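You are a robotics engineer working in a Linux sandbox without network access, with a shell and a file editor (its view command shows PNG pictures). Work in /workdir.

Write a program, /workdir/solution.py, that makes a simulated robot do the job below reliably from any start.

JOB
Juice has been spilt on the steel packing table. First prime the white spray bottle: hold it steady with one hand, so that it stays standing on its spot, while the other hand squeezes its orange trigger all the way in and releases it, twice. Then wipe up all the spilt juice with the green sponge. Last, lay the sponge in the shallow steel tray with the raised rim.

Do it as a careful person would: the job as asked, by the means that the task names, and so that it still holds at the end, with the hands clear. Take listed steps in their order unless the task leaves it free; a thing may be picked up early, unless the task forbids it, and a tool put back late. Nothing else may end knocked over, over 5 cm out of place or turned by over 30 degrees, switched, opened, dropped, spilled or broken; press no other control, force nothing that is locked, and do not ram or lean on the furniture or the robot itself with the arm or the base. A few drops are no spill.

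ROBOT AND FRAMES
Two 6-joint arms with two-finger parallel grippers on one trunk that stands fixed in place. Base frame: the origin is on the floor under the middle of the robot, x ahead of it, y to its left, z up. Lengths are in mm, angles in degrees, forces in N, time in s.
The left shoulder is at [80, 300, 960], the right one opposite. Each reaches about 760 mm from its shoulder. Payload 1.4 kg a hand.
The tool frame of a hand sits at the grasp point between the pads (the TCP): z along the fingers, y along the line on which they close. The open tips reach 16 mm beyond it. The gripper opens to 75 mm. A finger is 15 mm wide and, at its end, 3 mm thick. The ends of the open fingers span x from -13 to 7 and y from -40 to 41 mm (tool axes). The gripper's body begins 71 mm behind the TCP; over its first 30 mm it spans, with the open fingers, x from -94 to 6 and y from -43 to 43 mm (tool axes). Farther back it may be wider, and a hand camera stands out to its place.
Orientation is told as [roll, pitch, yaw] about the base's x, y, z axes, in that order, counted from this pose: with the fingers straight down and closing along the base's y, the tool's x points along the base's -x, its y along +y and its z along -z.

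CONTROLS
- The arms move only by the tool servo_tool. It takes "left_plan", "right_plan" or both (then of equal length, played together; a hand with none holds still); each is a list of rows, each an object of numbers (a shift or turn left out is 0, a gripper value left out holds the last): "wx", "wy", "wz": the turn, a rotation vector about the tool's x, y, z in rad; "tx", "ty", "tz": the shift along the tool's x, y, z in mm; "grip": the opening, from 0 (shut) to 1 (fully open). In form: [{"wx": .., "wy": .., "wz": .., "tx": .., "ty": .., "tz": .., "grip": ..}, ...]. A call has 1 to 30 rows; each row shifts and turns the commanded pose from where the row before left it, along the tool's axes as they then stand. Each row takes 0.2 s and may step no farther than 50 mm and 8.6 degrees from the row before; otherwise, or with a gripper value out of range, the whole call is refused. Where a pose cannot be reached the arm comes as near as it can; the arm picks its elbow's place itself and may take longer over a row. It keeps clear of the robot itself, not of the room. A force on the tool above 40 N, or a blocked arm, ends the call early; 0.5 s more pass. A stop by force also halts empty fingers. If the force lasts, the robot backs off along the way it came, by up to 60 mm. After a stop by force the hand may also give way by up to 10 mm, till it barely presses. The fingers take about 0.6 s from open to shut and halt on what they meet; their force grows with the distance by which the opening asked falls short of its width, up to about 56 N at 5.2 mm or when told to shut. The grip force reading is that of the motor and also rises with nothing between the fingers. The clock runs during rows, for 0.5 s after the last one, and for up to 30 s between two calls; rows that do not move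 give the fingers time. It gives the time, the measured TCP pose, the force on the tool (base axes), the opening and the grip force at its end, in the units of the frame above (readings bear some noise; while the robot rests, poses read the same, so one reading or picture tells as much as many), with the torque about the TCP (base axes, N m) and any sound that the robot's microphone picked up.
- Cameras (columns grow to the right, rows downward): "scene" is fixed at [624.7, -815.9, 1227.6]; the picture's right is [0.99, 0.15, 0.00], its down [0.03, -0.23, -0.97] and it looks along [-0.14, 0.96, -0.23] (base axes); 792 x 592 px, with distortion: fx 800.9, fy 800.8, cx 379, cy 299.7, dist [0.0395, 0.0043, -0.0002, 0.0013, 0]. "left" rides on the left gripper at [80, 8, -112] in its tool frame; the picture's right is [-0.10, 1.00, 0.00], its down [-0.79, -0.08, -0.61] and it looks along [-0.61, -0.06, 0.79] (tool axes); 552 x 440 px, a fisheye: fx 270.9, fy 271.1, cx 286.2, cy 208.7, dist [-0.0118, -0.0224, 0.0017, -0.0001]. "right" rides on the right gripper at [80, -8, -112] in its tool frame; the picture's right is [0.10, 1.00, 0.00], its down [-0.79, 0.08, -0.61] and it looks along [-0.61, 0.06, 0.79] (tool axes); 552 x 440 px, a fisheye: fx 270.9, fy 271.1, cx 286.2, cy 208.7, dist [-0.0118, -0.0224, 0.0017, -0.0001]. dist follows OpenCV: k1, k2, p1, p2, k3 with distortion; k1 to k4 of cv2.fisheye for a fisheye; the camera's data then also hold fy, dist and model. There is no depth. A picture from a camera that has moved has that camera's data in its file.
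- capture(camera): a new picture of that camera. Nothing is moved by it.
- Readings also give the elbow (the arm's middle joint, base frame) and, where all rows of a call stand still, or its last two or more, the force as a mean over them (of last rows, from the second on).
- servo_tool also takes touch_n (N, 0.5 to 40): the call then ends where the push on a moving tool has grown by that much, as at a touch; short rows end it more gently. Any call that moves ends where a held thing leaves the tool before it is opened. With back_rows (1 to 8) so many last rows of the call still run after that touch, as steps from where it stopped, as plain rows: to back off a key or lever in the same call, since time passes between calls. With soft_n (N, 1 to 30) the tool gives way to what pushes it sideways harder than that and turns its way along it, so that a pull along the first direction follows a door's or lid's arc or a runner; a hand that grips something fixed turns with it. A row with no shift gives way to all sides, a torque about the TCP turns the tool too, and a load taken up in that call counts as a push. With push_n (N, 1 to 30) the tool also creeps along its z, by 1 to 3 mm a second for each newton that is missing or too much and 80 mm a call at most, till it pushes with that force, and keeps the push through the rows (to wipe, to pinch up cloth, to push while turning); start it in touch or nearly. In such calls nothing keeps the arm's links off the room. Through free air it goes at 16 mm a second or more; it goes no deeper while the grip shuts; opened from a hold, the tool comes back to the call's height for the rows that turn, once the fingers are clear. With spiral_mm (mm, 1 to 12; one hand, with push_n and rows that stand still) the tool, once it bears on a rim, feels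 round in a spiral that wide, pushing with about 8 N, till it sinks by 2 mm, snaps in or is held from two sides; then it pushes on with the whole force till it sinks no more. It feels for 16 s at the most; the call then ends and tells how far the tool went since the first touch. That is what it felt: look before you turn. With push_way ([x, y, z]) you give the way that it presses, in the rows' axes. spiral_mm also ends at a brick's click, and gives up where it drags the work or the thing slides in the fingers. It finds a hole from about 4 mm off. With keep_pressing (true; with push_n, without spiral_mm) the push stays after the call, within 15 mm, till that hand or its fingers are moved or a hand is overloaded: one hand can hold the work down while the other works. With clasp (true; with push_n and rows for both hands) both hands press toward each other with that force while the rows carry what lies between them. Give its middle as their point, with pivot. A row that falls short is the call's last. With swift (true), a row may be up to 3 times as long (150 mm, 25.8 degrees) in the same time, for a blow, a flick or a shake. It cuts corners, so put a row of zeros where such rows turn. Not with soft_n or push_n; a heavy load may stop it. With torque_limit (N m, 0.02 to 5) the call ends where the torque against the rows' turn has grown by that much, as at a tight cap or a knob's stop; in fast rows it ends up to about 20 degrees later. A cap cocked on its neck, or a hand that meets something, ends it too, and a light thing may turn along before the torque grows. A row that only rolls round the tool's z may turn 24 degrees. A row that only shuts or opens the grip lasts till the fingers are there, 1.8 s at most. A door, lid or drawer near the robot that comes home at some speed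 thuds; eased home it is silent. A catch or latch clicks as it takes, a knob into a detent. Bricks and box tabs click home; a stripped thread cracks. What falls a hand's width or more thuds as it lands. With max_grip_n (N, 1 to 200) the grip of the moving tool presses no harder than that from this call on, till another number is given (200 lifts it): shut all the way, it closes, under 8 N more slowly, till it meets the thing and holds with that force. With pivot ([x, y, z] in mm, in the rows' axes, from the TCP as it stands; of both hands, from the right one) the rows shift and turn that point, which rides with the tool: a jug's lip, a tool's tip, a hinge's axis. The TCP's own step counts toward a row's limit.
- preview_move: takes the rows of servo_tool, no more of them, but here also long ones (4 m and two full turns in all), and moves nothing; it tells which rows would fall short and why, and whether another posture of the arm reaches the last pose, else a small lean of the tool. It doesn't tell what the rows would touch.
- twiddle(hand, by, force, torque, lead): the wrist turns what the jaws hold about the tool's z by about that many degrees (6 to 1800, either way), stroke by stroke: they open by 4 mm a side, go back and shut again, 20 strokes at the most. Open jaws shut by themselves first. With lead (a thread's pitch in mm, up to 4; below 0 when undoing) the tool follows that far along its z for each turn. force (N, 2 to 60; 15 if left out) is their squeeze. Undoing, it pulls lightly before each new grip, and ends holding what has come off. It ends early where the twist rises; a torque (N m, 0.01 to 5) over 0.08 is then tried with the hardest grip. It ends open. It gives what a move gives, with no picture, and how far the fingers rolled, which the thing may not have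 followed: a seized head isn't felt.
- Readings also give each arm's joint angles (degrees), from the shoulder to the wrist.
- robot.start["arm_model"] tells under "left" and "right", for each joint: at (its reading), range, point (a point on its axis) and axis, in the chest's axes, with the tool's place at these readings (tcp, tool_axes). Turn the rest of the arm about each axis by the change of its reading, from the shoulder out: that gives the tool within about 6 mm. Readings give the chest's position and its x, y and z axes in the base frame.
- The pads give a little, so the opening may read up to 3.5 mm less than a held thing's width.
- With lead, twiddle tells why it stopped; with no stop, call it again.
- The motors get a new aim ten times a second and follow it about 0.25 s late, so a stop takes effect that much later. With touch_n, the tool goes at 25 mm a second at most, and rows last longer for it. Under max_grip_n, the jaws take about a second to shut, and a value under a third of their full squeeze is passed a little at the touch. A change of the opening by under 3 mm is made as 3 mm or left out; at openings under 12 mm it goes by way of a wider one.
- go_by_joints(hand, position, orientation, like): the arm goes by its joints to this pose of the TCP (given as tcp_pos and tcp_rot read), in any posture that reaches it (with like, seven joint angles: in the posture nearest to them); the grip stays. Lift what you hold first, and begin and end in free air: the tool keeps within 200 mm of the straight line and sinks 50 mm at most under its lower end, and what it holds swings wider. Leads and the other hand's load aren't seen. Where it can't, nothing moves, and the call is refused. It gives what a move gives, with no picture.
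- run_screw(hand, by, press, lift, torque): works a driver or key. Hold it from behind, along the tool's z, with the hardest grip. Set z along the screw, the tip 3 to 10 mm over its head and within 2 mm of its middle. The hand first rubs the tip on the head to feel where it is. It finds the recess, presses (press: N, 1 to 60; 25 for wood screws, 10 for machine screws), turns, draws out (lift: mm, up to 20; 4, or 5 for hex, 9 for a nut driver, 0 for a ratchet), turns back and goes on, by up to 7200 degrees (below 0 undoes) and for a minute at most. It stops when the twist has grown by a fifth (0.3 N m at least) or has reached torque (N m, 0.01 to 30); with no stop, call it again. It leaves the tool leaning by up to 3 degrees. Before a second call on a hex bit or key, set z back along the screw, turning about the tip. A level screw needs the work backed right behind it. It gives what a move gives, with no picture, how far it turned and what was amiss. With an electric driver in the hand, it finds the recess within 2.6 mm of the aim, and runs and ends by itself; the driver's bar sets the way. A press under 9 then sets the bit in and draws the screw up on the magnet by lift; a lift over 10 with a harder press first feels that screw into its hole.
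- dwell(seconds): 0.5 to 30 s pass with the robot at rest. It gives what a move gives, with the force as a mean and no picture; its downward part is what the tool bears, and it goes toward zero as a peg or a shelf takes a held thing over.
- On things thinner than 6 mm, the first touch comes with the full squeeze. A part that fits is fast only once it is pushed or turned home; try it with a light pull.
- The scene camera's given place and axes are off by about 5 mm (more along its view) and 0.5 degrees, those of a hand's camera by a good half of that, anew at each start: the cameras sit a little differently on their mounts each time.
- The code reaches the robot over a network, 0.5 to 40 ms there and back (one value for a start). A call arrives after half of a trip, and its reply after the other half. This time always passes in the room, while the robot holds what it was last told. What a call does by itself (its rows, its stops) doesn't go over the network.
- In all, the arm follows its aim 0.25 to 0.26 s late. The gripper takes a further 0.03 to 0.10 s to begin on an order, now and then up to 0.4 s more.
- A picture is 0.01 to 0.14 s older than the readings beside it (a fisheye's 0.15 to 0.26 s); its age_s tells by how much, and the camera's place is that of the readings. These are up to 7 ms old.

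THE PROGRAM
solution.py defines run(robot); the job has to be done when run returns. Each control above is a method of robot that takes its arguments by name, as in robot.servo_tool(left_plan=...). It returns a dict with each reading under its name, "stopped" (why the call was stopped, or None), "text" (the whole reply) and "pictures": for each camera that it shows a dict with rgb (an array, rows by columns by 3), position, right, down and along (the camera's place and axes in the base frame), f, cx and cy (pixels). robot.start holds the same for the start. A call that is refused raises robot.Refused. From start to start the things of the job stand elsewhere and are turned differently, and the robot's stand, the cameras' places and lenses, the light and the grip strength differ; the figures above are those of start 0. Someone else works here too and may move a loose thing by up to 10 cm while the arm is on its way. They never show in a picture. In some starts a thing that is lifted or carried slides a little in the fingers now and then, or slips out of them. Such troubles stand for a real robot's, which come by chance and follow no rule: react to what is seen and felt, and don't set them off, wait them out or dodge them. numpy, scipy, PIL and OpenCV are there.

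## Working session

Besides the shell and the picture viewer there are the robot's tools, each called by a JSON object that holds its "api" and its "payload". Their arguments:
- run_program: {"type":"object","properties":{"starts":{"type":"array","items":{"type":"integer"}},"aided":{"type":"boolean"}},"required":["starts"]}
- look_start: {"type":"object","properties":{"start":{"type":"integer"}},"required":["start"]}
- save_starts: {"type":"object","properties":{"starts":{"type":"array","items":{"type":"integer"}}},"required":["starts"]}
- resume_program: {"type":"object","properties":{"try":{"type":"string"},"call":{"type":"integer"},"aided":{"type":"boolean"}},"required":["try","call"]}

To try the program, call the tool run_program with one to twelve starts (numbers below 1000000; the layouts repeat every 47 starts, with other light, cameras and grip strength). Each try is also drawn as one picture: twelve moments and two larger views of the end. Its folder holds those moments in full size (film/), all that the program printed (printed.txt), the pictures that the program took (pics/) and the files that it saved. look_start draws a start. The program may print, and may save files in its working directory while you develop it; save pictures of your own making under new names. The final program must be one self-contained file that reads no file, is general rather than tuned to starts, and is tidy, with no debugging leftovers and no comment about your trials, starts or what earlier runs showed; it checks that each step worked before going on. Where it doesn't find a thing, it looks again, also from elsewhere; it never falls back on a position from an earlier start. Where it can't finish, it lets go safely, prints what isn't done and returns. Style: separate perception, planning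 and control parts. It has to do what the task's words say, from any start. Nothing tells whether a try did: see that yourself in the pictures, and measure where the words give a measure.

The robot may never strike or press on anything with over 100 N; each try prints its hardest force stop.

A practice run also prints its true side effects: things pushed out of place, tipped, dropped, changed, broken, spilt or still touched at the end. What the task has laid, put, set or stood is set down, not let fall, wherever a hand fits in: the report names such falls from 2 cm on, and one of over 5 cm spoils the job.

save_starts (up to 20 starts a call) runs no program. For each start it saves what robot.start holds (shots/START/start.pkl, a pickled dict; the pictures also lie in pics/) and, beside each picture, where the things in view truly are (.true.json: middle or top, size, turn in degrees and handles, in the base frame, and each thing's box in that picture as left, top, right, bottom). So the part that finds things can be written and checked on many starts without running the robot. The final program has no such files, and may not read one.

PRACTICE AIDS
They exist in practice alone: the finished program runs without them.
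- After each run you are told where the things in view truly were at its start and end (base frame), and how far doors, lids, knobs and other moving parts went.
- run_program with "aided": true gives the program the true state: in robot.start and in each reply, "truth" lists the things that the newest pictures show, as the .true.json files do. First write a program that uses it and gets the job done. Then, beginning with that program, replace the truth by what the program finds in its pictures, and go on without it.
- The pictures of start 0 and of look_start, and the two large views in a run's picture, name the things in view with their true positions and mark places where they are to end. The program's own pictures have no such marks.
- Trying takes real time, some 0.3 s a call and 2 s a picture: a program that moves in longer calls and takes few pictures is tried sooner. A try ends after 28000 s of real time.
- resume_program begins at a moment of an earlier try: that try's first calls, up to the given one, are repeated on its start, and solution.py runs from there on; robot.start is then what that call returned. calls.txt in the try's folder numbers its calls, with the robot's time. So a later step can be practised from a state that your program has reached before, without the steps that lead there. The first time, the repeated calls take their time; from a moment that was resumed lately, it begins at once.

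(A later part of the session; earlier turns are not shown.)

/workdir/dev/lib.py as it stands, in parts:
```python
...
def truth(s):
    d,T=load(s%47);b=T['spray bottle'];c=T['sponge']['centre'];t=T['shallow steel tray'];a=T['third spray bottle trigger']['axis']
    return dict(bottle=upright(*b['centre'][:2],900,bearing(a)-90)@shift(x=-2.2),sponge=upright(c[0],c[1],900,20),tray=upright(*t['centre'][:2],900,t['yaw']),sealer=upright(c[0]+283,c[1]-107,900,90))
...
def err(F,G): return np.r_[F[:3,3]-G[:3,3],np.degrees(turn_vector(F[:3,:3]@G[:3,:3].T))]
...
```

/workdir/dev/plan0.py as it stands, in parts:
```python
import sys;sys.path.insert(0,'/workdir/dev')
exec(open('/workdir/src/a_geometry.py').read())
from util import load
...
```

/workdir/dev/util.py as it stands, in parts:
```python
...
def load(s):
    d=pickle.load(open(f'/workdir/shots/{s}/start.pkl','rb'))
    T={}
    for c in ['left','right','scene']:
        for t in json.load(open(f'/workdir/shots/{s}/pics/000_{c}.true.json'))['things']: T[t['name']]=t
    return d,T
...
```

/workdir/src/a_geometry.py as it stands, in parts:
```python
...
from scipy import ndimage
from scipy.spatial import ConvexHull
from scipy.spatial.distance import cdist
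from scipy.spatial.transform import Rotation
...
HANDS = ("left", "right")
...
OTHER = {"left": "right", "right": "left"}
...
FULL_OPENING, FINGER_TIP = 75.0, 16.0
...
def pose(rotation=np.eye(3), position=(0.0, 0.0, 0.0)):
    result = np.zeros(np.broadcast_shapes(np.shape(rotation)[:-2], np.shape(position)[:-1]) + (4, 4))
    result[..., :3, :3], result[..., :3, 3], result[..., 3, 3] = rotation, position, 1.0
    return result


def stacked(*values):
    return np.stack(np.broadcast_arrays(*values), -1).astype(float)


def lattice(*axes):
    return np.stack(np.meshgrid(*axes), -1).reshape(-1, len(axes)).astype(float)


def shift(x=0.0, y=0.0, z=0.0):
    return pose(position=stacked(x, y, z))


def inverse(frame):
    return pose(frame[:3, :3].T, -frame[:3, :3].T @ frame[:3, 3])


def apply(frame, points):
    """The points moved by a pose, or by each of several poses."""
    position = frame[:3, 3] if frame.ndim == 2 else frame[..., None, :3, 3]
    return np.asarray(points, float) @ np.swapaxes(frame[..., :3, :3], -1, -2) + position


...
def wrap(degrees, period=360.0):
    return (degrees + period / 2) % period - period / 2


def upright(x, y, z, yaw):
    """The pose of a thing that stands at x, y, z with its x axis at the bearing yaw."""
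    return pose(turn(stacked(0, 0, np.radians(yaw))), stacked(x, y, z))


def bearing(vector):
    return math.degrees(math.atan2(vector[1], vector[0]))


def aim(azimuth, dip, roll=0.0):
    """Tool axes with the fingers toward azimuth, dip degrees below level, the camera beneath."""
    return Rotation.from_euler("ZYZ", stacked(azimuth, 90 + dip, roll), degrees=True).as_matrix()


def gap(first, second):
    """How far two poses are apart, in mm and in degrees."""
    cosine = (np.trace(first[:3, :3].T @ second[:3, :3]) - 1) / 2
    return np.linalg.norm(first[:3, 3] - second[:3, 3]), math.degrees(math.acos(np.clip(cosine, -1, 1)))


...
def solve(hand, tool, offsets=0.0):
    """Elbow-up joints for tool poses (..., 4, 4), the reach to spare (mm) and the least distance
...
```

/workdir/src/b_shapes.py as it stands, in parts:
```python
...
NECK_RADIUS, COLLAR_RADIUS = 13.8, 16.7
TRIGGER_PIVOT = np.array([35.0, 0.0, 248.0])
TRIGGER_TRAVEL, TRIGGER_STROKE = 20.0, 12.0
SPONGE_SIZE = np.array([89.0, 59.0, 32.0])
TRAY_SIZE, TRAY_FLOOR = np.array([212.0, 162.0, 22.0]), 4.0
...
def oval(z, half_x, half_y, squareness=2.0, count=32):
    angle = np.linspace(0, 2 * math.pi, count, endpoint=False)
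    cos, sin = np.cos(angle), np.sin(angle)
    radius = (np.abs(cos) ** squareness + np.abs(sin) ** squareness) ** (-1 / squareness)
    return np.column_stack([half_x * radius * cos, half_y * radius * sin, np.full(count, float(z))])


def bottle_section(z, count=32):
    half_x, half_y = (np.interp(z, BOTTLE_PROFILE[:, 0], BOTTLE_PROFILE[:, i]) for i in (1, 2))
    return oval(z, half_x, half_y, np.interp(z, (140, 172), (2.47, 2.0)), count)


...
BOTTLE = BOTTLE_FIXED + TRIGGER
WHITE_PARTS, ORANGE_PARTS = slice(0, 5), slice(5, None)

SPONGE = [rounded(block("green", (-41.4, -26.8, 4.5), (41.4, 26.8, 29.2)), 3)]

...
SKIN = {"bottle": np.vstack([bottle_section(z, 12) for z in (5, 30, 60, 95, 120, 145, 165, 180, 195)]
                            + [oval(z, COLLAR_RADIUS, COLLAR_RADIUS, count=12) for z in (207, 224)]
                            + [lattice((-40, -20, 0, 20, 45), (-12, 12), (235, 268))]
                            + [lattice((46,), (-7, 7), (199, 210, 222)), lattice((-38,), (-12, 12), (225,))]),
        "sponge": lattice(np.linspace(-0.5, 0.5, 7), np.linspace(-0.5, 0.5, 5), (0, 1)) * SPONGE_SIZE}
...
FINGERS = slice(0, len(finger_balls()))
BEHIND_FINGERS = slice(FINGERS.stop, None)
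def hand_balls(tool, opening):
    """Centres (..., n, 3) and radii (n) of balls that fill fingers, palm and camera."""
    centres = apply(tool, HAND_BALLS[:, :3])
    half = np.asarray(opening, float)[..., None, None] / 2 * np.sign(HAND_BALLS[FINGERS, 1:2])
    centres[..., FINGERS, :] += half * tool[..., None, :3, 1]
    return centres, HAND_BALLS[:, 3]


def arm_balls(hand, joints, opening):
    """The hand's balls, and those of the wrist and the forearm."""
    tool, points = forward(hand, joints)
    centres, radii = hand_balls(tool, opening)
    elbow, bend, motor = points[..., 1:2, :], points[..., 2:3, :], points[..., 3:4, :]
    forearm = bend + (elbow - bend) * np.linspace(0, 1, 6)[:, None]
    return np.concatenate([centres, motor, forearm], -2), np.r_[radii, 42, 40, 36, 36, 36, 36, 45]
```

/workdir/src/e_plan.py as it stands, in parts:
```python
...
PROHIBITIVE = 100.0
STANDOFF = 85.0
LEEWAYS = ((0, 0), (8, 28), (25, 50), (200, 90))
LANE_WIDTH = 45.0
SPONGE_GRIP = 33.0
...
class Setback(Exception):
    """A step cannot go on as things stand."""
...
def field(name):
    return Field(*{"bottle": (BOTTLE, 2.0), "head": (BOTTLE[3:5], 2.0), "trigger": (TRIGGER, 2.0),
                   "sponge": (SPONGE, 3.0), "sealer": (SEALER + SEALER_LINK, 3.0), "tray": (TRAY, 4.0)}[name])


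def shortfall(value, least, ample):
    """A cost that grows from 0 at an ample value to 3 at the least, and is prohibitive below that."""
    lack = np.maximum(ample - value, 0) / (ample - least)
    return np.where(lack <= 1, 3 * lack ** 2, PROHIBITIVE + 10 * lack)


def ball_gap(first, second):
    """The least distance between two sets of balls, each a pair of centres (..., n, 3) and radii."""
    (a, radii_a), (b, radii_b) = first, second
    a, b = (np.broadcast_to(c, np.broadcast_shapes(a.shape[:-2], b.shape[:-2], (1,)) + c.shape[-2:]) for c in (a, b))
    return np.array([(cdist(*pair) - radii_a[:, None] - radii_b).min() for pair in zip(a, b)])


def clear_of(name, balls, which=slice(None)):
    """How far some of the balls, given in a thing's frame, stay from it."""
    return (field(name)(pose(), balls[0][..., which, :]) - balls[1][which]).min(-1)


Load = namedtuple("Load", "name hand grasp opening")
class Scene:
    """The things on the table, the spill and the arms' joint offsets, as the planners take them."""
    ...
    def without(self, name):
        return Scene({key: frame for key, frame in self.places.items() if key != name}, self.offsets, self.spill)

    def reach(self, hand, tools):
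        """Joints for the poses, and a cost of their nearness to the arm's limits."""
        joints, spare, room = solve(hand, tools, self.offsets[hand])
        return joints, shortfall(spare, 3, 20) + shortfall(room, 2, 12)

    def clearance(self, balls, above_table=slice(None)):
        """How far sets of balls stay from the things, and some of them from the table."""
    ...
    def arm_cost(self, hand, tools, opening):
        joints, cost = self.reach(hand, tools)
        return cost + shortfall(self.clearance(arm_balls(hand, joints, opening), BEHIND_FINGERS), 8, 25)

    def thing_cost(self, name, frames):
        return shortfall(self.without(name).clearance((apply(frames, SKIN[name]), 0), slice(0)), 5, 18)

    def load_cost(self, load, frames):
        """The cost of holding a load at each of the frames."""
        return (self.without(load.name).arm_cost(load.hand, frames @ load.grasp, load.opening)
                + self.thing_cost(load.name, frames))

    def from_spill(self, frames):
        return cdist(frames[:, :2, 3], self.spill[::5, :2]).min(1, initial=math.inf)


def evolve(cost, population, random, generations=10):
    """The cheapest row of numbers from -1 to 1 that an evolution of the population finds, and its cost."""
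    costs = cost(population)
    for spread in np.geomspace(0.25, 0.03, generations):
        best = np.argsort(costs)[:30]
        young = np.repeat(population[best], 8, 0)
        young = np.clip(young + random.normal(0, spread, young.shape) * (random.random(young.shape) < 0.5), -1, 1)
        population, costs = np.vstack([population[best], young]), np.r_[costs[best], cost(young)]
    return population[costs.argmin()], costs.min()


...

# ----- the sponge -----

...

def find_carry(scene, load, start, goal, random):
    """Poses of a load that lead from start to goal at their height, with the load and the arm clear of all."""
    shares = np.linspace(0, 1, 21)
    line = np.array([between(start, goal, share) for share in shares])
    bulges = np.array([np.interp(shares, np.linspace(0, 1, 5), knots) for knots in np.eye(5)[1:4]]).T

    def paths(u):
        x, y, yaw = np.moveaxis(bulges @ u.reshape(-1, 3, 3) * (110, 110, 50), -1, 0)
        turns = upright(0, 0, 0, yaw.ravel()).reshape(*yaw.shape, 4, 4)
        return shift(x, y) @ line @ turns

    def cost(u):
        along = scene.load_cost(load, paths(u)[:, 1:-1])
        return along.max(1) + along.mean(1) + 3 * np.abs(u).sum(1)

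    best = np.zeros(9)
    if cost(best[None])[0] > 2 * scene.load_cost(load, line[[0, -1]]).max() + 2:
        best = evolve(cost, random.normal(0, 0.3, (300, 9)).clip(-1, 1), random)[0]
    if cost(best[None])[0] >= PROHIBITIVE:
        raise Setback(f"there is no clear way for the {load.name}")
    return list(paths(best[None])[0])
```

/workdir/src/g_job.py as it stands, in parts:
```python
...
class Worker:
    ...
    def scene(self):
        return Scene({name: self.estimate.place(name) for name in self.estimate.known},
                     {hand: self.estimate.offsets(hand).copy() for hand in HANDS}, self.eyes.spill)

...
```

```bash
cd /workdir && python3 - <<'E'
import re
p='src/e_plan.py';s=open(p).read()
a=s.index('def evolve(');b=s.index('# ----- the sponge -----')
new='''# ----- grasps on the bottle, in its frame -----

Grasps = namedtuple("Grasps", "tool width cost")


def some(grasps, which):
    return Grasps(*(values[which] for values in grasps))


def entry_cost(tools):
    """A cost of how near the open hand comes to the bottle on its way in."""
    sweep = [hand_balls(tools @ shift(z=-back), FULL_OPENING) for back in (0, 10, 25)]
    return (shortfall(clear_of("bottle", sweep[0], BEHIND_FINGERS), 7, 16)
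            + shortfall(np.min([clear_of("bottle", balls, FINGERS) for balls in sweep], 0), 3, 7))


def overlap(tools, points):
    """How far the fingers' faces reach over the best covered of the points."""
    x, _, z = np.moveaxis((points - tools[:, None, :3, 3]) @ tools[:, :3, :3], -1, 0)
    return np.min([5 - x, FINGER_TIP - z, 0.69 * x - 0.72 * z + 12.3, 0.83 * x - 0.56 * z + 15], 0).max(1)


@lru_cache(maxsize=None)
def squeeze_grasps():
    """Pinches across trigger and neck, each attitude at the height and depth that suit it best."""
    side, skew, dip, roll = lattice((-1, 1), range(-20, 21, 10), range(-24, 33, 8), range(0, 25, 8)).T
    axes = aim(90 * side + skew, dip, side * roll)
    across = axes[:, :, 1] * np.sign(axes[:, :1, 1])
    front = across @ TRIGGER_KNEE + 7 * np.abs(across[:, 1])
    back = np.minimum(207 * across[:, 2] - COLLAR_RADIUS, 192 * across[:, 2] - NECK_RADIUS)
    tools, costs = [], []
    for height, depth in lattice(range(196, 217, 2), range(-8, 9, 4)):
        middle = np.array([15.0, 0.0, height])
        tool = pose(axes, middle + across * ((front + back) / 2 - across @ middle)[:, None]) @ shift(z=depth)
        squeezed = hand_balls(shift(*-TRIGGER_STROKE / 2 * across.T) @ tool, front - back - TRIGGER_STROKE)
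        headroom = [clear_of("head", balls, FINGERS) for balls in (hand_balls(tool, FULL_OPENING), squeezed)]
        tools.append(tool)
        costs.append(entry_cost(tool) + shortfall(np.min(headroom, 0), 3, 9)
                     + shortfall(overlap(tool, lattice((42,), (0,), range(210, 225, 2))), 1, 8)
                     + shortfall(overlap(tool, lattice((-15,), (0,), range(188, 223, 2))), 4, 9))
    best = np.argmin(costs, 0), np.arange(len(axes))
    cost = np.array(costs)[best] + (skew / 11) ** 2 + (dip / 30) ** 2 + (roll / 18) ** 2
    return some(Grasps(np.array(tools)[best], front - back, cost), cost < PROHIBITIVE)


@lru_cache(maxsize=None)
def hold_grasps(heights=(60, 90, 105, 120, 135, 150, 165, 180, HEAD_HEIGHT), depths=(0.15, 0.4, 0.7, 1.0)):
    """Grasps on the body, shoulder or head; at a depth of 1 the bottle's axis is between the pads."""
    azimuth, dip, level, depth = lattice(range(-180, 180, 10), range(-24, 61, 12), range(len(heights)), depths).T
    height = np.take(heights, level.astype(int))
    on_head = height == HEAD_HEIGHT
    sections = np.array([HEAD_SECTION if z == HEAD_HEIGHT else bottle_section(z - 6, len(HEAD_SECTION)) for z in heights])
    rim = sections[level.astype(int)] @ (1, 1j, 0) * np.exp(-1j * np.radians(azimuth))[:, None]
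    nearest = rim.real.min(1)
    tips = 14 + (1 - depth) * nearest
    rows, slip, contacts = np.arange(len(rim)), 0, []
    for side in (-1, 1):
        index = np.where(rim.real < tips[:, None] - 3, side * rim.imag, -np.inf).argmax(1)
        contacts.append((rim[rows, index], np.roll(rim, -1, 1)[rows, index] - rim[rows, index - 1]))
    (first, _), (second, _) = contacts
    skew = np.degrees(np.abs(np.angle((second - first) / 1j)))
    for contact, tangent in contacts:
        slant = np.degrees(np.abs(np.arcsin(np.cos(np.angle(tangent / (second - first))))))
        slip = np.maximum(slip, slant * (contact.real > tips - 8))
    skew = np.where(on_head, np.maximum(skew, 1.4 * np.abs(wrap(azimuth, 180))), skew)
    middle = (tips + 0.5j * (first + second).imag) * np.exp(1j * np.radians(azimuth))
    tool = pose(aim(azimuth, dip), stacked(middle.real, middle.imag, height - dip / 8)) @ shift(z=-FINGER_TIP)
    width = (second - first).imag
    cost = (shortfall(-skew, -16, 0) + shortfall(-slip, -22, -4) + shortfall(tips - nearest, 10, 30) + on_head
            + (dip / 60) ** 2 + entry_cost(tool) + shortfall(clear_of("trigger", hand_balls(tool, width), FINGERS), 4, 8))
    return some(Grasps(tool, width, cost), cost < PROHIBITIVE)


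def approach_cost(scene, hand, bottle, grasps, limit=PROHIBITIVE):
    """The cost of bringing the open hand to each of the grasps on a bottle that stands so; those that
    are over the limit for their reach alone are not looked into."""
    tools = bottle @ grasps.tool
    cost = scene.reach(hand, tools)[1]
    near = grasps.cost + cost < limit
    if near.any():
        cost[near] = np.max([scene.without("bottle").arm_cost(hand, tools[near] @ shift(z=-back), FULL_OPENING)
                             for back in (0, 30, STANDOFF)], 0)
    return grasps.cost + cost


def crowding_cost(holder_balls, hand, tools):
    """A cost of how near a hand comes to the holding arm on its way in to each of the poses."""
    postures = [solve(hand, tools @ shift(z=-back))[0] for back in (0, 30, 70)]
    gaps = [ball_gap(holder_balls, arm_balls(hand, joints, FULL_OPENING)) for joints in postures]
    return 1.5 * shortfall(np.min(gaps, 0), 10, 26)


Priming = namedtuple("Priming", "cost stand holder hold squeeze", defaults=[None] * 4)


def plan_roles(scene, stand, limit, random):
    """The best hold for one hand and squeeze for the other with the bottle at stand, if under limit."""
    best = Priming(limit)
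    for holder, squeezer in OTHER.items():
        roles = ((holder, hold_grasps()), (squeezer, squeeze_grasps()))
        bounds = [approach_cost(scene, hand, stand, pool, 0).min() for hand, pool in roles]
        if sum(bounds) >= best.cost:
            continue
        pairs = np.add.outer(*(approach_cost(scene, hand, stand, pool, best.cost - bound)
                               for (hand, pool), bound in zip(roles, bounds[::-1])))
        cheap = np.argwhere(pairs < best.cost)
        if len(cheap):
            holds, squeezes = cheap[np.argsort(pairs[tuple(cheap.T)] + 2 * np.log(random.random(len(cheap))))[:600]].T
            hold, squeeze = some(hold_grasps(), holds), some(squeeze_grasps(), squeezes)
            balls = arm_balls(holder, solve(holder, stand @ hold.tool)[0], hold.width)
            cost = pairs[holds, squeezes] + crowding_cost(balls, squeezer, stand @ squeeze.tool)
            if cost.min() < best.cost:
                best = Priming(cost.min(), stand, holder, some(hold, cost.argmin()), some(squeeze, cost.argmin()))
    return best


def departure_cost(spot, stands):
    """A cost of the bottle's being turned on its spot, and a much higher one of its being off it."""
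    away = np.linalg.norm((stands - spot)[..., :2, 3], axis=-1)
    return np.interp(away, (0, 10, 45, 55, 300), (0, 1, 14, 24, 40)) + 2 * np.linalg.norm((stands - spot)[..., :2, 0], axis=-1)


def plan_priming(scene, spot, random):
    """How to prime the bottle as it stands. Only if the two hands cannot both get at it well is it
    turned on its spot first, and only if that will not do either is it brought within their reach."""
    here = scene.places["bottle"]
    best = plan_roles(scene, here, 25, random)
    least = best.cost + departure_cost(spot, here) if best.holder else PROHIBITIVE
    steps = np.r_[0:50:8, 60:220:20]
    x, y, yaw = lattice(-steps, -np.sign(spot[1, 3]) * steps, range(-90, 91, 15)).T
    stands = shift(x, y) @ spot @ upright(0, 0, 0, yaw)
    extra = (4 + departure_cost(spot, stands) + scene.thing_cost("bottle", stands)
             + shortfall(scene.from_spill(stands), 60, 80))
    for index in np.argsort(extra):
        if extra[index] + 2 >= least:
            break
        plan = plan_roles(scene, stands[index], min(least - extra[index], 12), random)
        with suppress(Setback):
            if plan.holder and plan_carry(scene, stands[index]):
                best, least = plan, plan.cost + extra[index]
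    if not best.holder:
        raise Setback("no way was found for both hands to get at the bottle")
    return best


def plan_squeeze(scene, hand, planned, holder_balls):
    """A squeeze near the planned one that suits where the bottle and the holding hand turn out to be."""
    bottle, pool = scene.places["bottle"], squeeze_grasps()
    cost = (approach_cost(scene, hand, bottle, pool) + crowding_cost(holder_balls, hand, bottle @ pool.tool)
            + np.linalg.norm((pool.tool - planned.tool)[:, :3, :3], axis=(1, 2)))
    if cost.min() >= PROHIBITIVE:
        raise Setback("the second hand cannot get at the trigger")
    return some(pool, cost.argmin())


def plan_carry(scene, goal):
    """A hand and a grasp above the bottle's weight with which it can be taken to goal."""
    start, lift = scene.places["bottle"], shift(z=BOTTLE_LIFT)
    pool = hold_grasps((135, 160, 183, HEAD_HEIGHT), (1.0,))
    costs = np.array([sum(approach_cost(scene, hand, end, pool) for end in (start, goal)) for hand in HANDS])
    while costs.min() < PROHIBITIVE:
        which, index = np.unravel_index(costs.argmin(), costs.shape)
        with suppress(Setback):
            find_carry(scene, Load("bottle", HANDS[which], *some(pool, index)[:2]), lift @ start, lift @ goal)
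            return HANDS[which], some(pool, index)
        costs[which, pool.tool[:, :3, 2] @ pool.tool[index, :3, 2] > 0.92] = PROHIBITIVE
    raise Setback("no hand can take the bottle there")


'''
s=s[:a]+new+s[b:]
a=s.index('def find_carry(')
s=s[:a]+'''def find_carry(scene, load, start, goal):
    """Poses of a load that lead from start to goal at their height, with the load and the arm clear of all."""
    ends = np.array([(*end[:2, 3], bearing(start[:3, 0]) + bearing((inverse(start) @ end)[:3, 0])) for end in (start, goal)])
    line = np.linspace(*ends, 2 + int(np.linalg.norm(ends[1] - ends[0]) / 12))
    around = lattice(*map(np.arange, ends.min(0) - (75, 75, 45), ends.max(0) + (80, 80, 50), [15] * 3))
    for stations in (line, np.vstack([line, around])):
        frames = upright(*stations.T[:2], max(start[2, 3], goal[2, 3]), stations[:, 2])
        cost = scene.reach(load.hand, frames @ load.grasp)[1]
        cost[cost < PROHIBITIVE] = scene.load_cost(load, frames[cost < PROHIBITIVE])
        cost[[0, len(line) - 1]] = np.minimum(cost[[0, len(line) - 1]], 6)
        if cost.max() < cost[[0, len(line) - 1]].max() + 1 and stations is line:
            return list(frames)
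    free = np.flatnonzero(cost < PROHIBITIVE)
    first, second = free[cKDTree(stations[free]).query_pairs(27, output_type="ndarray").T]
    effort = (1 + np.linalg.norm(stations[first] - stations[second], axis=1)) * (1 + cost[first] + cost[second])
    total, before = dijkstra(csr_matrix((effort, (first, second)), (len(cost),) * 2), False, 0, True)
    way = [len(line) - 1]
    if np.isinf(total[way[0]]):
        raise Setback(f"there is no clear way for the {load.name}")
    while way[0]:
        way.insert(0, before[way[0]])
    return list(frames[way])
'''
s=s.replace('LEEWAYS = ((0, 0), (8, 28), (25, 50), (200, 90))\n','BOTTLE_LIFT = 7.0\n')
open(p,'w').write(s)
p='src/a_geometry.py';s=open(p).read()
s=s.replace('from scipy.spatial import ConvexHull\n','from scipy.sparse import csr_matrix\nfrom scipy.sparse.csgraph import dijkstra\nfrom scipy.spatial import ConvexHull, cKDTree\n')
open(p,'w').write(s)
p='src/b_shapes.py';s=open(p).read()
s=s.replace('''TRIGGER_PIVOT = np.array([35.0, 0.0, 248.0])
TRIGGER_TRAVEL, TRIGGER_STROKE = 20.0, 12.0
''','''HEAD_HEIGHT = 255
TRIGGER_KNEE, TRIGGER_STROKE = np.array([47.7, 0.0, 219.0]), 12.0
''')
s=s.replace('''WHITE_PARTS, ORANGE_PARTS = slice(0, 5), slice(5, None)
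''','''WHITE_PARTS, ORANGE_PARTS = slice(0, 5), slice(5, None)
HEAD_SECTION = oval(HEAD_HEIGHT, 38, 12.4, 12, 96) + (7, 0, 0)
''')
open(p,'w').write(s)
E
cd dev && cat > t11.py <<'E'
from lib import *
import time
def desc(T): z=T[:3,2];return 'az%d dip%d roll%d p%s'%(round(bearing(z)),round(-np.degrees(np.arcsin(z[2]))),round(np.degrees(np.arcsin(T[2,1]*np.sign(T[0,1])))),T[:3,3].round().astype(int))
t=time.time();P=squeeze_grasps();print(len(P.cost),time.time()-t)
for i in np.argsort(P.cost):
    if abs(bearing(P.tool[i,:3,2])-90)<1: print(desc(P.tool[i]),round(P.width[i],1),round(P.cost[i],2),overlap(P.tool[i][None], lattice((42,), (0,), range(210, 225, 2))),overlap(P.tool[i][None], lattice((-15,), (0,), range(188, 223, 2))),clear_of('head',hand_balls(P.tool[i],75),FINGERS).round(1))
t=time.time();P=hold_grasps();print(len(P.cost),time.time()-t,(P.cost<4).sum());print(len(hold_grasps((135, 160, 183, HEAD_HEIGHT), (1.0,)).cost))
E
OMP_NUM_THREADS=1 python3 t11.py
```

```text
85 4.247168779373169
az90 dip-16 roll0 p[ 16   8 198] 64.4 1.03 [6.] [11.2] 6.8
az90 dip-24 roll0 p[ 16   7 201] 64.4 1.16 [7.] [10.7] 8.3
az90 dip-8 roll0 p[ 16   4 197] 64.4 1.78 [4.2] [10.5] 6.3
az90 dip-24 roll-7 p[ 14   7 201] 62.8 3.4 [4.5] [9.9] 5.3
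az90 dip0 roll0 p[ 16   0 196] 64.4 3.46 [2.6] [9.] 5.6
az90 dip-16 roll-8 p[ 14   4 199] 62.6 4.07 [2.3] [9.5] 5.6
az90 dip-8 roll-8 p[ 14   0 200] 62.4 6.53 [1.9] [8.7] 3.7
az90 dip8 roll0 p[ 15  -8 203] 64.4 7.44 [1.9] [5.4] 3.9
1340 1.139113426208496 1292
189
```

```bash
cd /workdir && sed -i 's/axes = aim(90 \* side + skew, dip, side \* roll)/axes = aim(90 * side + skew, dip, -side * roll)/' src/e_plan.py && cd dev && OMP_NUM_THREADS=1 python3 t11.py
```

```text
141 4.379386901855469
az90 dip-16 roll0 p[ 16   8 198] 64.4 1.03 [6.] [11.2] 6.8
az90 dip-24 roll0 p[ 16   7 201] 64.4 1.16 [7.] [10.7] 8.3
az90 dip-8 roll8 p[ 17   0 200] 65.7 1.25 [7.1] [9.2] 9.3
az90 dip-16 roll8 p[ 17   0 200] 65.8 1.53 [6.3] [9.2] 12.4
az90 dip-24 roll7 p[ 16   0 206] 65.9 1.65 [7.6] [9.2] 9.8
az90 dip0 roll8 p[ 18   4 196] 65.6 1.69 [8.2] [10.9] 7.7
az90 dip-8 roll0 p[ 16   4 197] 64.4 1.78 [4.2] [10.5] 6.3
az90 dip8 roll8 p[ 18   0 196] 65.7 2.19 [6.8] [9.2] 6.3
az90 dip-16 roll15 p[ 17   0 205] 67.3 2.68 [7.4] [9.6] 12.5
az90 dip-8 roll16 p[ 17   0 205] 67.3 2.74 [8.4] [9.5] 9.8
az90 dip-24 roll15 p[ 16   0 210] 67.2 2.78 [6.6] [9.8] 10.2
az90 dip0 roll16 p[ 17  -4 203] 67.1 2.85 [7.2] [7.5] 11.0
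az90 dip0 roll0 p[ 16   0 196] 64.4 3.46 [2.6] [9.] 5.6
az90 dip8 roll16 p[ 18  -4 203] 67.3 3.58 [7.9] [7.1] 7.8
az90 dip16 roll8 p[ 18  -4 197] 65.8 4.25 [5.6] [7.3] 4.7
az90 dip-24 roll22 p[ 15  -7 207] 68.6 7.1 [3.1] [7.2] 13.5
az90 dip8 roll0 p[ 15  -8 203] 64.4 7.44 [1.9] [5.4] 3.9
az90 dip16 roll15 p[ 18  -7 203] 67.3 7.46 [6.8] [4.3] 7.5
1340 1.1125154495239258 1292
189
```

```bash
cd /workdir && sed -i 's/range(-20, 21, 10), range(-24, 33, 8), range(0, 25, 8))/range(-21, 22, 7), range(-24, 25, 8), (0, 6, 12))/; s/lattice(range(196, 217, 2), range(-8, 9, 4))/lattice(range(194, 211, 2), range(-8, 5, 3))/' src/e_plan.py && cd dev && cat > t7.py <<'E'
from lib import *
import time,os
from multiprocessing import Pool
def desc(T): z=T[:3,2];return 'az%d dip%d r%d z%d'%(round(bearing(z)),round(-np.degrees(np.arcsin(z[2]))),round(np.degrees(abs(np.arcsin(T[2,1])))),T[2,3])
def job(s):
    G=truth(s);g=lattice(np.arange(-50,50,2),np.arange(-35,35,2),(0,));sp=G['sealer'][:3,3]+[-185,-42,0]+g[np.hypot(g[:,0]/52,g[:,1]/38)<1];sc=Scene(G,{h:np.zeros(6) for h in HANDS},sp);t=time.time();R=np.random.default_rng(int(os.environ.get('SEED',0)))
    o='%d d%d '%(s,np.hypot(*(G['bottle'][:2,3]-[60,-300])))
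    try:
        p=plan_priming(sc,G['bottle'],R)
        o+='%.1f %s H[%s] S[%s] %s'%(p.cost,p.holder[0],desc(p.hold.tool),desc(p.squeeze.tool),err(p.stand,G['bottle'])[[0,1,5]].round() if max(gap(p.stand,G['bottle']))>1 else '')
        if max(gap(p.stand,G['bottle']))>1:
            h,g=plan_carry(sc,p.stand);o+=' C%s[%s]'%(h[0],desc(g.tool))
    except Setback as e: o+=' !!'+str(e)
    return o+' %.0fs'%(time.time()-t)
if __name__=='__main__':
  for n in ('bottle','head','trigger','sponge','sealer','tray'):field(n)
  print(len(squeeze_grasps().cost),len(hold_grasps().cost))
  S=[int(a) for a in sys.argv[1:]] or sorted(range(47),key=lambda s:np.hypot(*(truth(s)['bottle'][:2,3]-[60,-300])))
  with Pool(2) as P:
    for o in P.imap(job,S):print(o,flush=True)
E
OMP_NUM_THREADS=1 OPENBLAS_NUM_THREADS=1 timeout 560 python3 t7.py
```

```text
183 1340
29 d666 1.3 l H[az0 dip12 r0 z106] S[az97 dip0 r6 z194]  0s
36 d667 4.8 r H[az-180 dip12 r0 z256] S[az90 dip-8 r6 z194]  1s
37 d684 6.4 r H[az-180 dip0 r0 z255] S[az83 dip-16 r12 z203]  1s
27 d685 3.2 l H[az-180 dip24 r0 z258] S[az-97 dip-16 r6 z197]  0s
7 d685 5.8 l H[az0 dip12 r0 z256] S[az76 dip-24 r5 z201]  0s
16 d688 2.8 l H[az0 dip0 r0 z255] S[az90 dip-16 r0 z199]  0s
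4 d693 2.2 l H[az0 dip12 r0 z106] S[az97 dip8 r0 z193]  0s
2 d695 6.6 l H[az-180 dip24 r0 z258] S[az-104 dip-24 r0 z201]  1s
25 d697 2.2 l H[az-180 dip24 r0 z258] S[az-90 dip-16 r0 z202] [ 0.  0. 15.] Cr[az-60 dip0 r0 z183] 2s
46 d698 2.4 r H[az0 dip12 r0 z106] S[az-97 dip-16 r0 z202] [  0.   0. -15.] Cr[az-30 dip0 r0 z183] 2s
18 d699 1.3 l H[az0 dip12 r0 z106] S[az97 dip-8 r0 z198]  0s
28 d702 5.9 r H[az10 dip12 r0 z136] S[az-90 dip8 r6 z194]  0s
40 d704 5.1 r H[az-180 dip0 r0 z255] S[az90 dip-16 r0 z199]  0s
32 d710 2.5 l H[az-180 dip24 r0 z258] S[az-90 dip-16 r0 z202] [  0.   0. -30.] Cl[az-180 dip0 r0 z160] 1s
43 d717 1.5 r H[az0 dip0 r0 z135] S[az-97 dip8 r6 z193]  0s
23 d718 3.1 l H[az0 dip24 r0 z258] S[az83 dip-16 r6 z199]  0s
14 d719 2.2 l H[az0 dip0 r0 z135] S[az97 dip-8 r0 z198] [ 0.  0. 30.] Cl[az60 dip0 r0 z183] 3s
17 d723 8.2 l H[az-180 dip0 r0 z120] S[az-83 dip-8 r6 z196]  4s
6 d727 1.3 r H[az0 dip0 r0 z135] S[az-97 dip-8 r0 z198] [ 0.  0. 30.] Cl[az-30 dip0 r0 z183] 1s
45 d728 6.1 l H[az0 dip24 r0 z258] S[az76 dip-24 r11 z204]  0s
20 d733 2.2 l H[az-180 dip24 r0 z258] S[az-90 dip-16 r0 z202] [  0.   0. -30.] Cl[az-180 dip-12 r0 z181] 1s
44 d733 5.9 r H[az-170 dip24 r0 z63] S[az90 dip0 r12 z204]  0s
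3 d735 1.7 r H[az0 dip0 r0 z135] S[az-97 dip-16 r0 z202] [-8.  0. 30.] Cl[az-60 dip0 r0 z183] 1s
11 d735 1.3 l H[az0 dip12 r0 z106] S[az97 dip-8 r0 z198] [ 0.  0. 45.] Cl[az90 dip0 r0 z160] 2s
10 d736 1.7 r H[az0 dip0 r0 z135] S[az-97 dip-8 r0 z198]  0s
31 d741 2.2 l H[az0 dip12 r0 z256] S[az97 dip-16 r0 z202]  0s
38 d748 2.7 l H[az-180 dip24 r0 z258] S[az-97 dip-16 r0 z202] [  0.   0. -30.] Cl[az-180 dip0 r0 z160] 1s
21 d755 2.1 r H[az0 dip12 r0 z106] S[az-97 dip-8 r0 z198] [ 0.  0. 45.] Cl[az-30 dip0 r0 z183] 1s
8 d761 7.3 l H[az-180 dip12 r0 z256] S[az-83 dip-16 r12 z203]  1s
0 d765 1.6 r H[az0 dip0 r0 z135] S[az-97 dip-8 r0 z198] [ -8.   0. -75.] Cl[az-90 dip0 r0 z160] 4s
9 d768 5.9 l H[az-180 dip0 r0 z255] S[az-97 dip-24 r5 z199] [-16.  -8. -45.] Cl[az-180 dip-12 r0 z181] 17s
13 d771 2.1 r H[az0 dip0 r0 z135] S[az-97 dip-8 r0 z198] [  0.   0. -45.] Cl[az-60 dip0 r0 z183] 2s
19 d777 3.6 r H[az10 dip0 r0 z135] S[az-97 dip-8 r0 z198] [-8. -8. 60.] Cl[az-30 dip0 r0 z183] 1s
5 d781 1.7 r H[az0 dip0 r0 z135] S[az-97 dip-8 r0 z198] [-8.  0. 75.] Cl[az0 dip0 r0 z160] 1s
35 d781 3.3 r H[az0 dip0 r0 z135] S[az-90 dip0 r12 z204] [ -8.   0. -45.] Cl[az-90 dip0 r0 z160] 1s
34 d782 2.2 r H[az0 dip0 r0 z135] S[az-97 dip0 r12 z204] [-16.   0. -45.] Cl[az-60 dip0 r0 z183] 3s
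24 d795 3.5 r H[az0 dip0 r0 z135] S[az-90 dip0 r12 z204] [-16.  -8. -15.] Cl[az-90 dip0 r0 z160] 1s
30 d803 10.2 r H[az-180 dip0 r0 z135] S[az83 dip-8 r12 z202] [-16.   0. -30.] Cl[az100 dip0 r0 z160] 3s
33 d816 9.6 r H[az-180 dip0 r0 z120] S[az83 dip-16 r12 z203] [-16.  -8.   0.] Cl[az90 dip0 r0 z160] 1s
12 d818 2.0 l H[az0 dip12 r0 z106] S[az97 dip-16 r0 z202] [-120.  -24.  -30.] Cl[az0 dip0 r0 z255] 5s
26 d835 8.8 r H[az0 dip0 r0 z120] S[az-90 dip0 r6 z194] [-32. -16. -30.] Cl[az-90 dip0 r0 z160] 2s
41 d861 2.7 l H[az-180 dip24 r0 z258] S[az-97 dip-16 r0 z202] [-100.  -60.    0.] Cl[az-180 dip-12 r0 z181] 7s
42 d899  !!no way was found for both hands to get at the bottle 105s
15 d905  !!no way was found for both hands to get at the bottle 149s
22 d915  !!no way was found for both hands to get at the bottle 117s
1 d917  !!no way was found for both hands to get at the bottle 110s
39 d923 1.3 r H[az0 dip0 r0 z135] S[az-97 dip-8 r0 z198] [-120. -100.   45.] Cl[az0 dip0 r0 z135] 3s
```

```bash
cd /workdir && python3 - <<'E'
p='src/e_plan.py';s=open(p).read()
s=s.replace('''    pool = hold_grasps((135, 160, 183, HEAD_HEIGHT), (1.0,))
    costs = np.array([sum(approach_cost(scene, hand, end, pool) for end in (start, goal)) for hand in HANDS])
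''','''    pool = some(hold_grasps(), hold_grasps().tool[:, 2, 3] > 100)
    costs = np.array([sum(approach_cost(scene, hand, end, pool) for end in (start, goal)) for hand in HANDS])
    costs += np.linalg.norm(pool.tool[:, :2, 3], axis=1) / 3
''')
s=s.replace('''def hold_grasps(heights=(60, 90, 105, 120, 135, 150, 165, 180, HEAD_HEIGHT), depths=(0.15, 0.4, 0.7, 1.0)):
    """Grasps on the body, shoulder or head; at a depth of 1 the bottle's axis is between the pads."""
''','''def hold_grasps():
    """Grasps on the body, shoulder, neck or head; at a depth of 1 the bottle's axis is between the pads."""
    heights, depths = (60, 90, 105, 120, 135, 150, 165, 183, HEAD_HEIGHT), (0.15, 0.3, 0.5, 0.75, 1.0)
''')
open(p,'w').write(s)
E
cd dev; OMP_NUM_THREADS=1 OPENBLAS_NUM_THREADS=1 timeout 560 python3 t7.py 42 15 22 1 12 39 41 9
```

```text
183 1748
42 d899 2.2 r H[az0 dip0 r0 z135] S[az-97 dip-16 r0 z202] [-140.  -24.   45.] Cl[az0 dip-12 r0 z253] 5s
15 d905 2.3 l H[az-180 dip12 r0 z256] S[az-90 dip-16 r0 z202] [-160.  -60.  -45.] Cl[az-180 dip-24 r0 z251] 19s
22 d915  !!no way was found for both hands to get at the bottle 169s
1 d917 2.7 r H[az0 dip0 r0 z135] S[az-97 dip-16 r0 z202] [-140.  -48.   30.] Cl[az0 dip0 r0 z120] 5s
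12 d818 2.3 r H[az0 dip12 r0 z106] S[az-90 dip0 r6 z194] [-80.   0.  75.] Cl[az-40 dip-12 r0 z163] 10s
39 d923 2.4 r H[az0 dip0 r0 z135] S[az-97 dip-8 r0 z198] [-120.  -80.   45.] Cl[az0 dip0 r0 z135] 4s
41 d861 2.6 l H[az-180 dip24 r0 z258] S[az-97 dip-16 r0 z202] [-100.  -60.    0.] Cl[az-180 dip-12 r0 z181] 9s
9 d768 6.2 r H[az-180 dip-12 r0 z253] S[az90 dip-24 r0 z201] [ 0. -8. 30.] Cl[az120 dip0 r0 z165] 6s
```

```bash
cd /workdir && python3 - <<'E'
p='src/e_plan.py';s=open(p).read()
s=s.replace('cost = (shortfall(-skew, -16, 0) +','cost = (3 * shortfall(-skew, -29, 0) +')
open(p,'w').write(s)
E
cd dev; OMP_NUM_THREADS=1 OPENBLAS_NUM_THREADS=1 timeout 560 python3 t7.py 42 15 22 1 12 39 41 9 25 46 32 14 6 20 3 11 38 21 0 13
```

```text
183 1762
42 d899 2.2 r H[az0 dip0 r0 z135] S[az-97 dip-16 r0 z202] [-140.  -24.   45.] Cl[az0 dip-12 r0 z253] 4s
15 d905 2.3 l H[az-180 dip12 r0 z256] S[az-90 dip-16 r0 z202] [-160.  -60.  -45.] Cl[az-180 dip-24 r0 z251] 18s
22 d915  !!no way was found for both hands to get at the bottle 172s
1 d917 2.7 r H[az0 dip0 r0 z135] S[az-97 dip-16 r0 z202] [-140.  -48.   30.] Cl[az0 dip0 r0 z120] 4s
12 d818 2.7 l H[az0 dip12 r0 z106] S[az90 dip-8 r12 z204] [-100.  -24.  -45.] Cl[az0 dip0 r0 z255] 9s
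39 d923 2.4 r H[az0 dip0 r0 z135] S[az-97 dip-8 r0 z198] [-120.  -80.   45.] Cl[az0 dip0 r0 z135] 4s
41 d861 2.6 l H[az-180 dip24 r0 z258] S[az-97 dip-16 r0 z202] [-100.  -60.    0.] Cl[az-180 dip-12 r0 z181] 8s
9 d768 5.8 r H[az-180 dip-12 r0 z253] S[az90 dip-24 r0 z201] [-8. -8. 30.] Cr[az-170 dip-12 r0 z163] 6s
25 d697 4.4 l H[az-180 dip12 r0 z256] S[az-90 dip-8 r0 z201]  0s
46 d698 2.0 r H[az0 dip12 r0 z106] S[az-97 dip0 r6 z194] [  0.   0. -30.] Cl[az-80 dip12 r0 z166] 3s
32 d710 6.8 r H[az-120 dip-12 r0 z163] S[az90 dip0 r12 z204]  1s
14 d719 2.2 l H[az0 dip12 r0 z121] S[az97 dip-16 r0 z202] [ 0.  0. 30.] Cl[az80 dip12 r0 z166] 3s
6 d727 1.7 r H[az0 dip0 r0 z135] S[az-97 dip0 r0 z196] [ 0.  0. 30.] Cl[az0 dip12 r0 z184] 1s
20 d733 2.2 l H[az-180 dip24 r0 z258] S[az-90 dip-16 r0 z202] [  0.   0. -30.] Cl[az-180 dip-12 r0 z181] 1s
3 d735 1.9 r H[az0 dip0 r0 z135] S[az-97 dip-16 r0 z202] [-8.  0. 30.] Cl[az-80 dip12 r0 z166] 1s
11 d735 2.0 l H[az0 dip12 r0 z106] S[az97 dip-16 r0 z202] [ 0.  0. 45.] Cl[az80 dip12 r0 z166] 2s
38 d748 2.8 l H[az-180 dip24 r0 z258] S[az-97 dip-16 r0 z202] [  0.   0. -30.] Cl[az-180 dip0 r0 z150] 1s
21 d755 2.1 r H[az0 dip12 r0 z106] S[az-97 dip-8 r0 z198] [ 0.  0. 45.] Cl[az-30 dip12 r0 z184] 1s
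0 d765 1.9 r H[az0 dip0 r0 z135] S[az-97 dip-8 r0 z198] [ -8.   0. -75.] Cl[az-90 dip0 r0 z165] 4s
13 d771 1.9 r H[az0 dip0 r0 z135] S[az-97 dip-8 r0 z198] [  0.   0. -45.] Cl[az-80 dip12 r0 z166] 2s
```

```bash
cd /workdir/dev && cat > t12.py <<'E'
from t7 import *
s=int(sys.argv[1]);G=truth(s);sc=Scene(G,{h:np.zeros(6) for h in HANDS},np.zeros((0,3)))
P=hold_grasps();c=approach_cost(sc,'left',G['bottle'],P)
for i in np.argsort(c)[:12]:
    T=G['bottle']@P.tool[i];j,sp,ro=solve('left',T)
    print(desc(P.tool[i]),P.tool[i,:2,3],round(P.cost[i],1),round(c[i],1),round(sp),round(ro),[round(sc.without('bottle').clearance(arm_balls('left',solve('left',T@shift(z=-b))[0],75),BEHIND_FINGERS)) for b in (0,30,85)])
print(sc.without('bottle').clearance((apply(G['bottle'],SKIN['bottle']),0),slice(0)))
E
OMP_NUM_THREADS=1 python3 t12.py 22
```

```text
az-40 dip-12 r0 z181 [-1.3  1.1] 0.1 110.4 2 23 [-11, -2, 31]
az0 dip-24 r0 z56 [-27.4   0. ] 0.2 110.4 3 23 [-94, -106, -129]
az0 dip0 r0 z60 [-15.4   0. ] 0.1 110.7 2 21 [-49, -49, -49]
az0 dip-12 r0 z148 [-17.7   0. ] 0.0 110.8 2 21 [-13, -7, -2]
az0 dip0 r0 z120 [-25.9   0. ] 0.1 110.9 2 21 [-13, -2, 11]
az0 dip-24 r0 z131 [-20.6   0. ] 0.2 111.0 2 21 [-19, -31, -54]
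az0 dip-12 r0 z118 [-13.6   0. ] 0.5 111.1 2 22 [-14, -20, -32]
az0 dip0 r0 z135 [-30.   0.] 0.6 111.4 2 21 [-11, -2, 19]
az-10 dip-12 r0 z181 [-5.4  0.9] 0.2 111.6 1 18 [-13, -9, 11]
az-10 dip-12 r0 z163 [-1.6  0.3] 0.6 111.9 1 19 [-13, -9, 13]
az-50 dip-24 r0 z179 [-8.6 10.3] 1.9 112.2 3 23 [-3, 15, -6]
az0 dip12 r0 z61 [-39.2   0. ] 0.9 112.3 1 18 [-20, -14, -2]
9.41680908203125
```

```bash
cd /workdir/dev && cat > t12.py <<'E'
from t7 import *
s=int(sys.argv[1]);G=truth(s);sc=Scene(G,{h:np.zeros(6) for h in HANDS},np.zeros((0,3)))
P=hold_grasps();T=G['bottle']@P.tool;j,sp,ro=solve('left',T)
cl=np.min([sc.without('bottle').clearance(arm_balls('left',solve('left',T@shift(z=-b))[0],75),BEHIND_FINGERS) for b in (0,30,85)],0)
m=np.minimum(np.minimum(sp-3,ro-2),cl-8)
for i in np.argsort(-m)[:8]:print(desc(P.tool[i]),P.tool[i,:2,3],round(P.cost[i],1),round(sp[i]),round(ro[i]),round(cl[i]))
print({(round(bearing(t[:3,2]))) for t in P.tool if t[2,3]>240})
E
OMP_NUM_THREADS=1 python3 t12.py 22
```

```text
az-50 dip-12 r0 z163 [-8.6  9.8] 1.4 5 27 4
az-50 dip-12 r0 z163 [-4.7  5.6] 0.7 0 12 0
az-50 dip-12 r0 z163 [-1.1  1.3] 0.5 -5 12 0
az-10 dip0 r0 z120 [-35.3   3.1] 2.2 25 48 0
az-20 dip-12 r0 z148 [-23.4   5.2] 3.3 33 51 -2
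az-50 dip-12 r0 z148 [-1.1  1.3] 4.8 -3 12 -2
az-40 dip-12 r0 z163 [-10.3   8.4] 1.7 17 41 -2
az-40 dip-12 r0 z163 [-5.7  4.8] 1.3 12 36 -4
{0, -180}
```

```bash
cd /workdir && python3 - <<'E'
p='src/e_plan.py';s=open(p).read()
s=s.replace('''        slip = np.maximum(slip, slant * (contact.real > tips - 8))
    skew = np.where(on_head, np.maximum(skew, 1.4 * np.abs(wrap(azimuth, 180))), skew)
''','''        slip = np.maximum(slip, slant * (contact.real > tips - 8) * ~on_head)
    skew = np.where(on_head, 1.4 * np.abs(wrap(azimuth, 180)), skew)
''')
s=s.replace('''    best = Priming(limit)
''','''    best, firm = Priming(limit), some(hold_grasps(), hold_grasps().cost < 3)
''').replace("roles = ((holder, hold_grasps()),","roles = ((holder, firm),").replace("hold, squeeze = some(hold_grasps(), holds)","hold, squeeze = some(firm, holds)")
s=s.replace("extra = (4 + departure","extra = (8 + departure")
open(p,'w').write(s)
E
cd dev; OMP_NUM_THREADS=1 OPENBLAS_NUM_THREADS=1 timeout 560 python3 t7.py 42 15 22 1 12 39 41 9 25 46 32 14 6 20 3 11 38 21 0 13 19 5 35 34 24 30 33 26
```

```text
183 2060
42 d899 2.2 r H[az0 dip0 r0 z135] S[az-97 dip-16 r0 z202] [-140.  -24.   45.] Cl[az0 dip-12 r0 z253] 5s
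15 d905 2.3 l H[az-180 dip12 r0 z256] S[az-90 dip-16 r0 z202] [-160.  -60.  -45.] Cl[az-180 dip-24 r0 z251] 12s
22 d915 2.4 r H[az0 dip0 r0 z135] S[az-97 dip-16 r0 z202] [-140.  -48.   15.] Cl[az-20 dip-12 r0 z253] 4s
1 d917 2.7 r H[az0 dip0 r0 z135] S[az-97 dip-16 r0 z202] [-140.  -48.   30.] Cl[az-10 dip-12 r0 z253] 4s
12 d818 2.3 r H[az0 dip12 r0 z106] S[az-90 dip0 r6 z194] [-80.   0.  75.] Cl[az-10 dip0 r0 z255] 8s
39 d923 2.4 r H[az0 dip0 r0 z135] S[az-97 dip-8 r0 z198] [-120.  -80.   45.] Cl[az0 dip0 r0 z135] 2s
41 d861 2.6 l H[az-180 dip24 r0 z258] S[az-97 dip-16 r0 z202] [-100.  -60.    0.] Cl[az-180 dip-12 r0 z181] 6s
9 d768 6.7 r H[az-180 dip-12 r0 z253] S[az90 dip-24 r0 z201] [ 0.  0. 30.] Cl[az120 dip0 r0 z165] 3s
25 d697 4.4 l H[az-180 dip12 r0 z256] S[az-90 dip-8 r0 z201]  1s
46 d698 8.6 l H[az-170 dip24 r0 z63] S[az-90 dip0 r12 z204]  1s
32 d710 8.9 r H[az-120 dip-12 r0 z163] S[az90 dip0 r12 z204]  0s
14 d719 2.0 l H[az0 dip12 r0 z106] S[az97 dip-16 r0 z202] [ 0.  0. 30.] Cl[az80 dip12 r0 z166] 3s
6 d727 10.9 r H[az10 dip12 r0 z136] S[az-83 dip0 r12 z200]  0s
20 d733 8.8 l H[az-180 dip24 r0 z258] S[az-111 dip-24 r0 z201]  0s
3 d735 1.9 r H[az0 dip0 r0 z135] S[az-97 dip-16 r0 z202] [-8.  0. 30.] Cl[az-80 dip12 r0 z166] 2s
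11 d735 8.9 r H[az-180 dip0 r0 z120] S[az83 dip-8 r12 z202]  0s
38 d748 10.8 l H[az-180 dip24 r0 z258] S[az-111 dip-24 r0 z201]  0s
21 d755 2.1 r H[az0 dip12 r0 z106] S[az-97 dip-8 r0 z198] [ 0.  0. 45.] Cl[az-30 dip12 r0 z184] 2s
0 d765 1.9 r H[az0 dip0 r0 z135] S[az-97 dip-8 r0 z198] [ -8.   0. -75.] Cl[az-90 dip0 r0 z165] 4s
13 d771 1.9 r H[az0 dip0 r0 z135] S[az-97 dip-8 r0 z198] [  0.   0. -45.] Cl[az-80 dip12 r0 z166] 2s
19 d777 3.7 r H[az10 dip0 r0 z135] S[az-97 dip-8 r0 z198] [ 0. -8. 60.] Cl[az-30 dip12 r0 z184] 2s
5 d781 2.4 r H[az0 dip0 r0 z135] S[az-97 dip-8 r0 z198] [ 0.  0. 75.] Cl[az-20 dip12 r0 z184] 1s
35 d781 2.7 r H[az0 dip0 r0 z135] S[az-97 dip-16 r0 z202] [ -8.  -8. -30.] Cl[az-80 dip12 r0 z166] 2s
34 d782 4.5 r H[az-10 dip0 r0 z135] S[az-97 dip0 r12 z204] [ -8.  -8. -30.] Cl[az-80 dip12 r0 z166] 2s
24 d795 10.1 r H[az-10 dip0 r0 z120] S[az-90 dip0 r12 z204]  0s
30 d803 10.2 r H[az-180 dip0 r0 z135] S[az83 dip-8 r12 z202] [-16.   0. -30.] Cl[az100 dip0 r0 z165] 4s
33 d816 8.9 r H[az-170 dip0 r0 z120] S[az90 dip-8 r12 z204] [-16. -16. -15.] Cl[az100 dip0 r0 z165] 3s
26 d835 7.3 r H[az-10 dip0 r0 z120] S[az-97 dip-8 r0 z198] [-32. -24. -30.] Cl[az-90 dip0 r0 z165] 2s
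```

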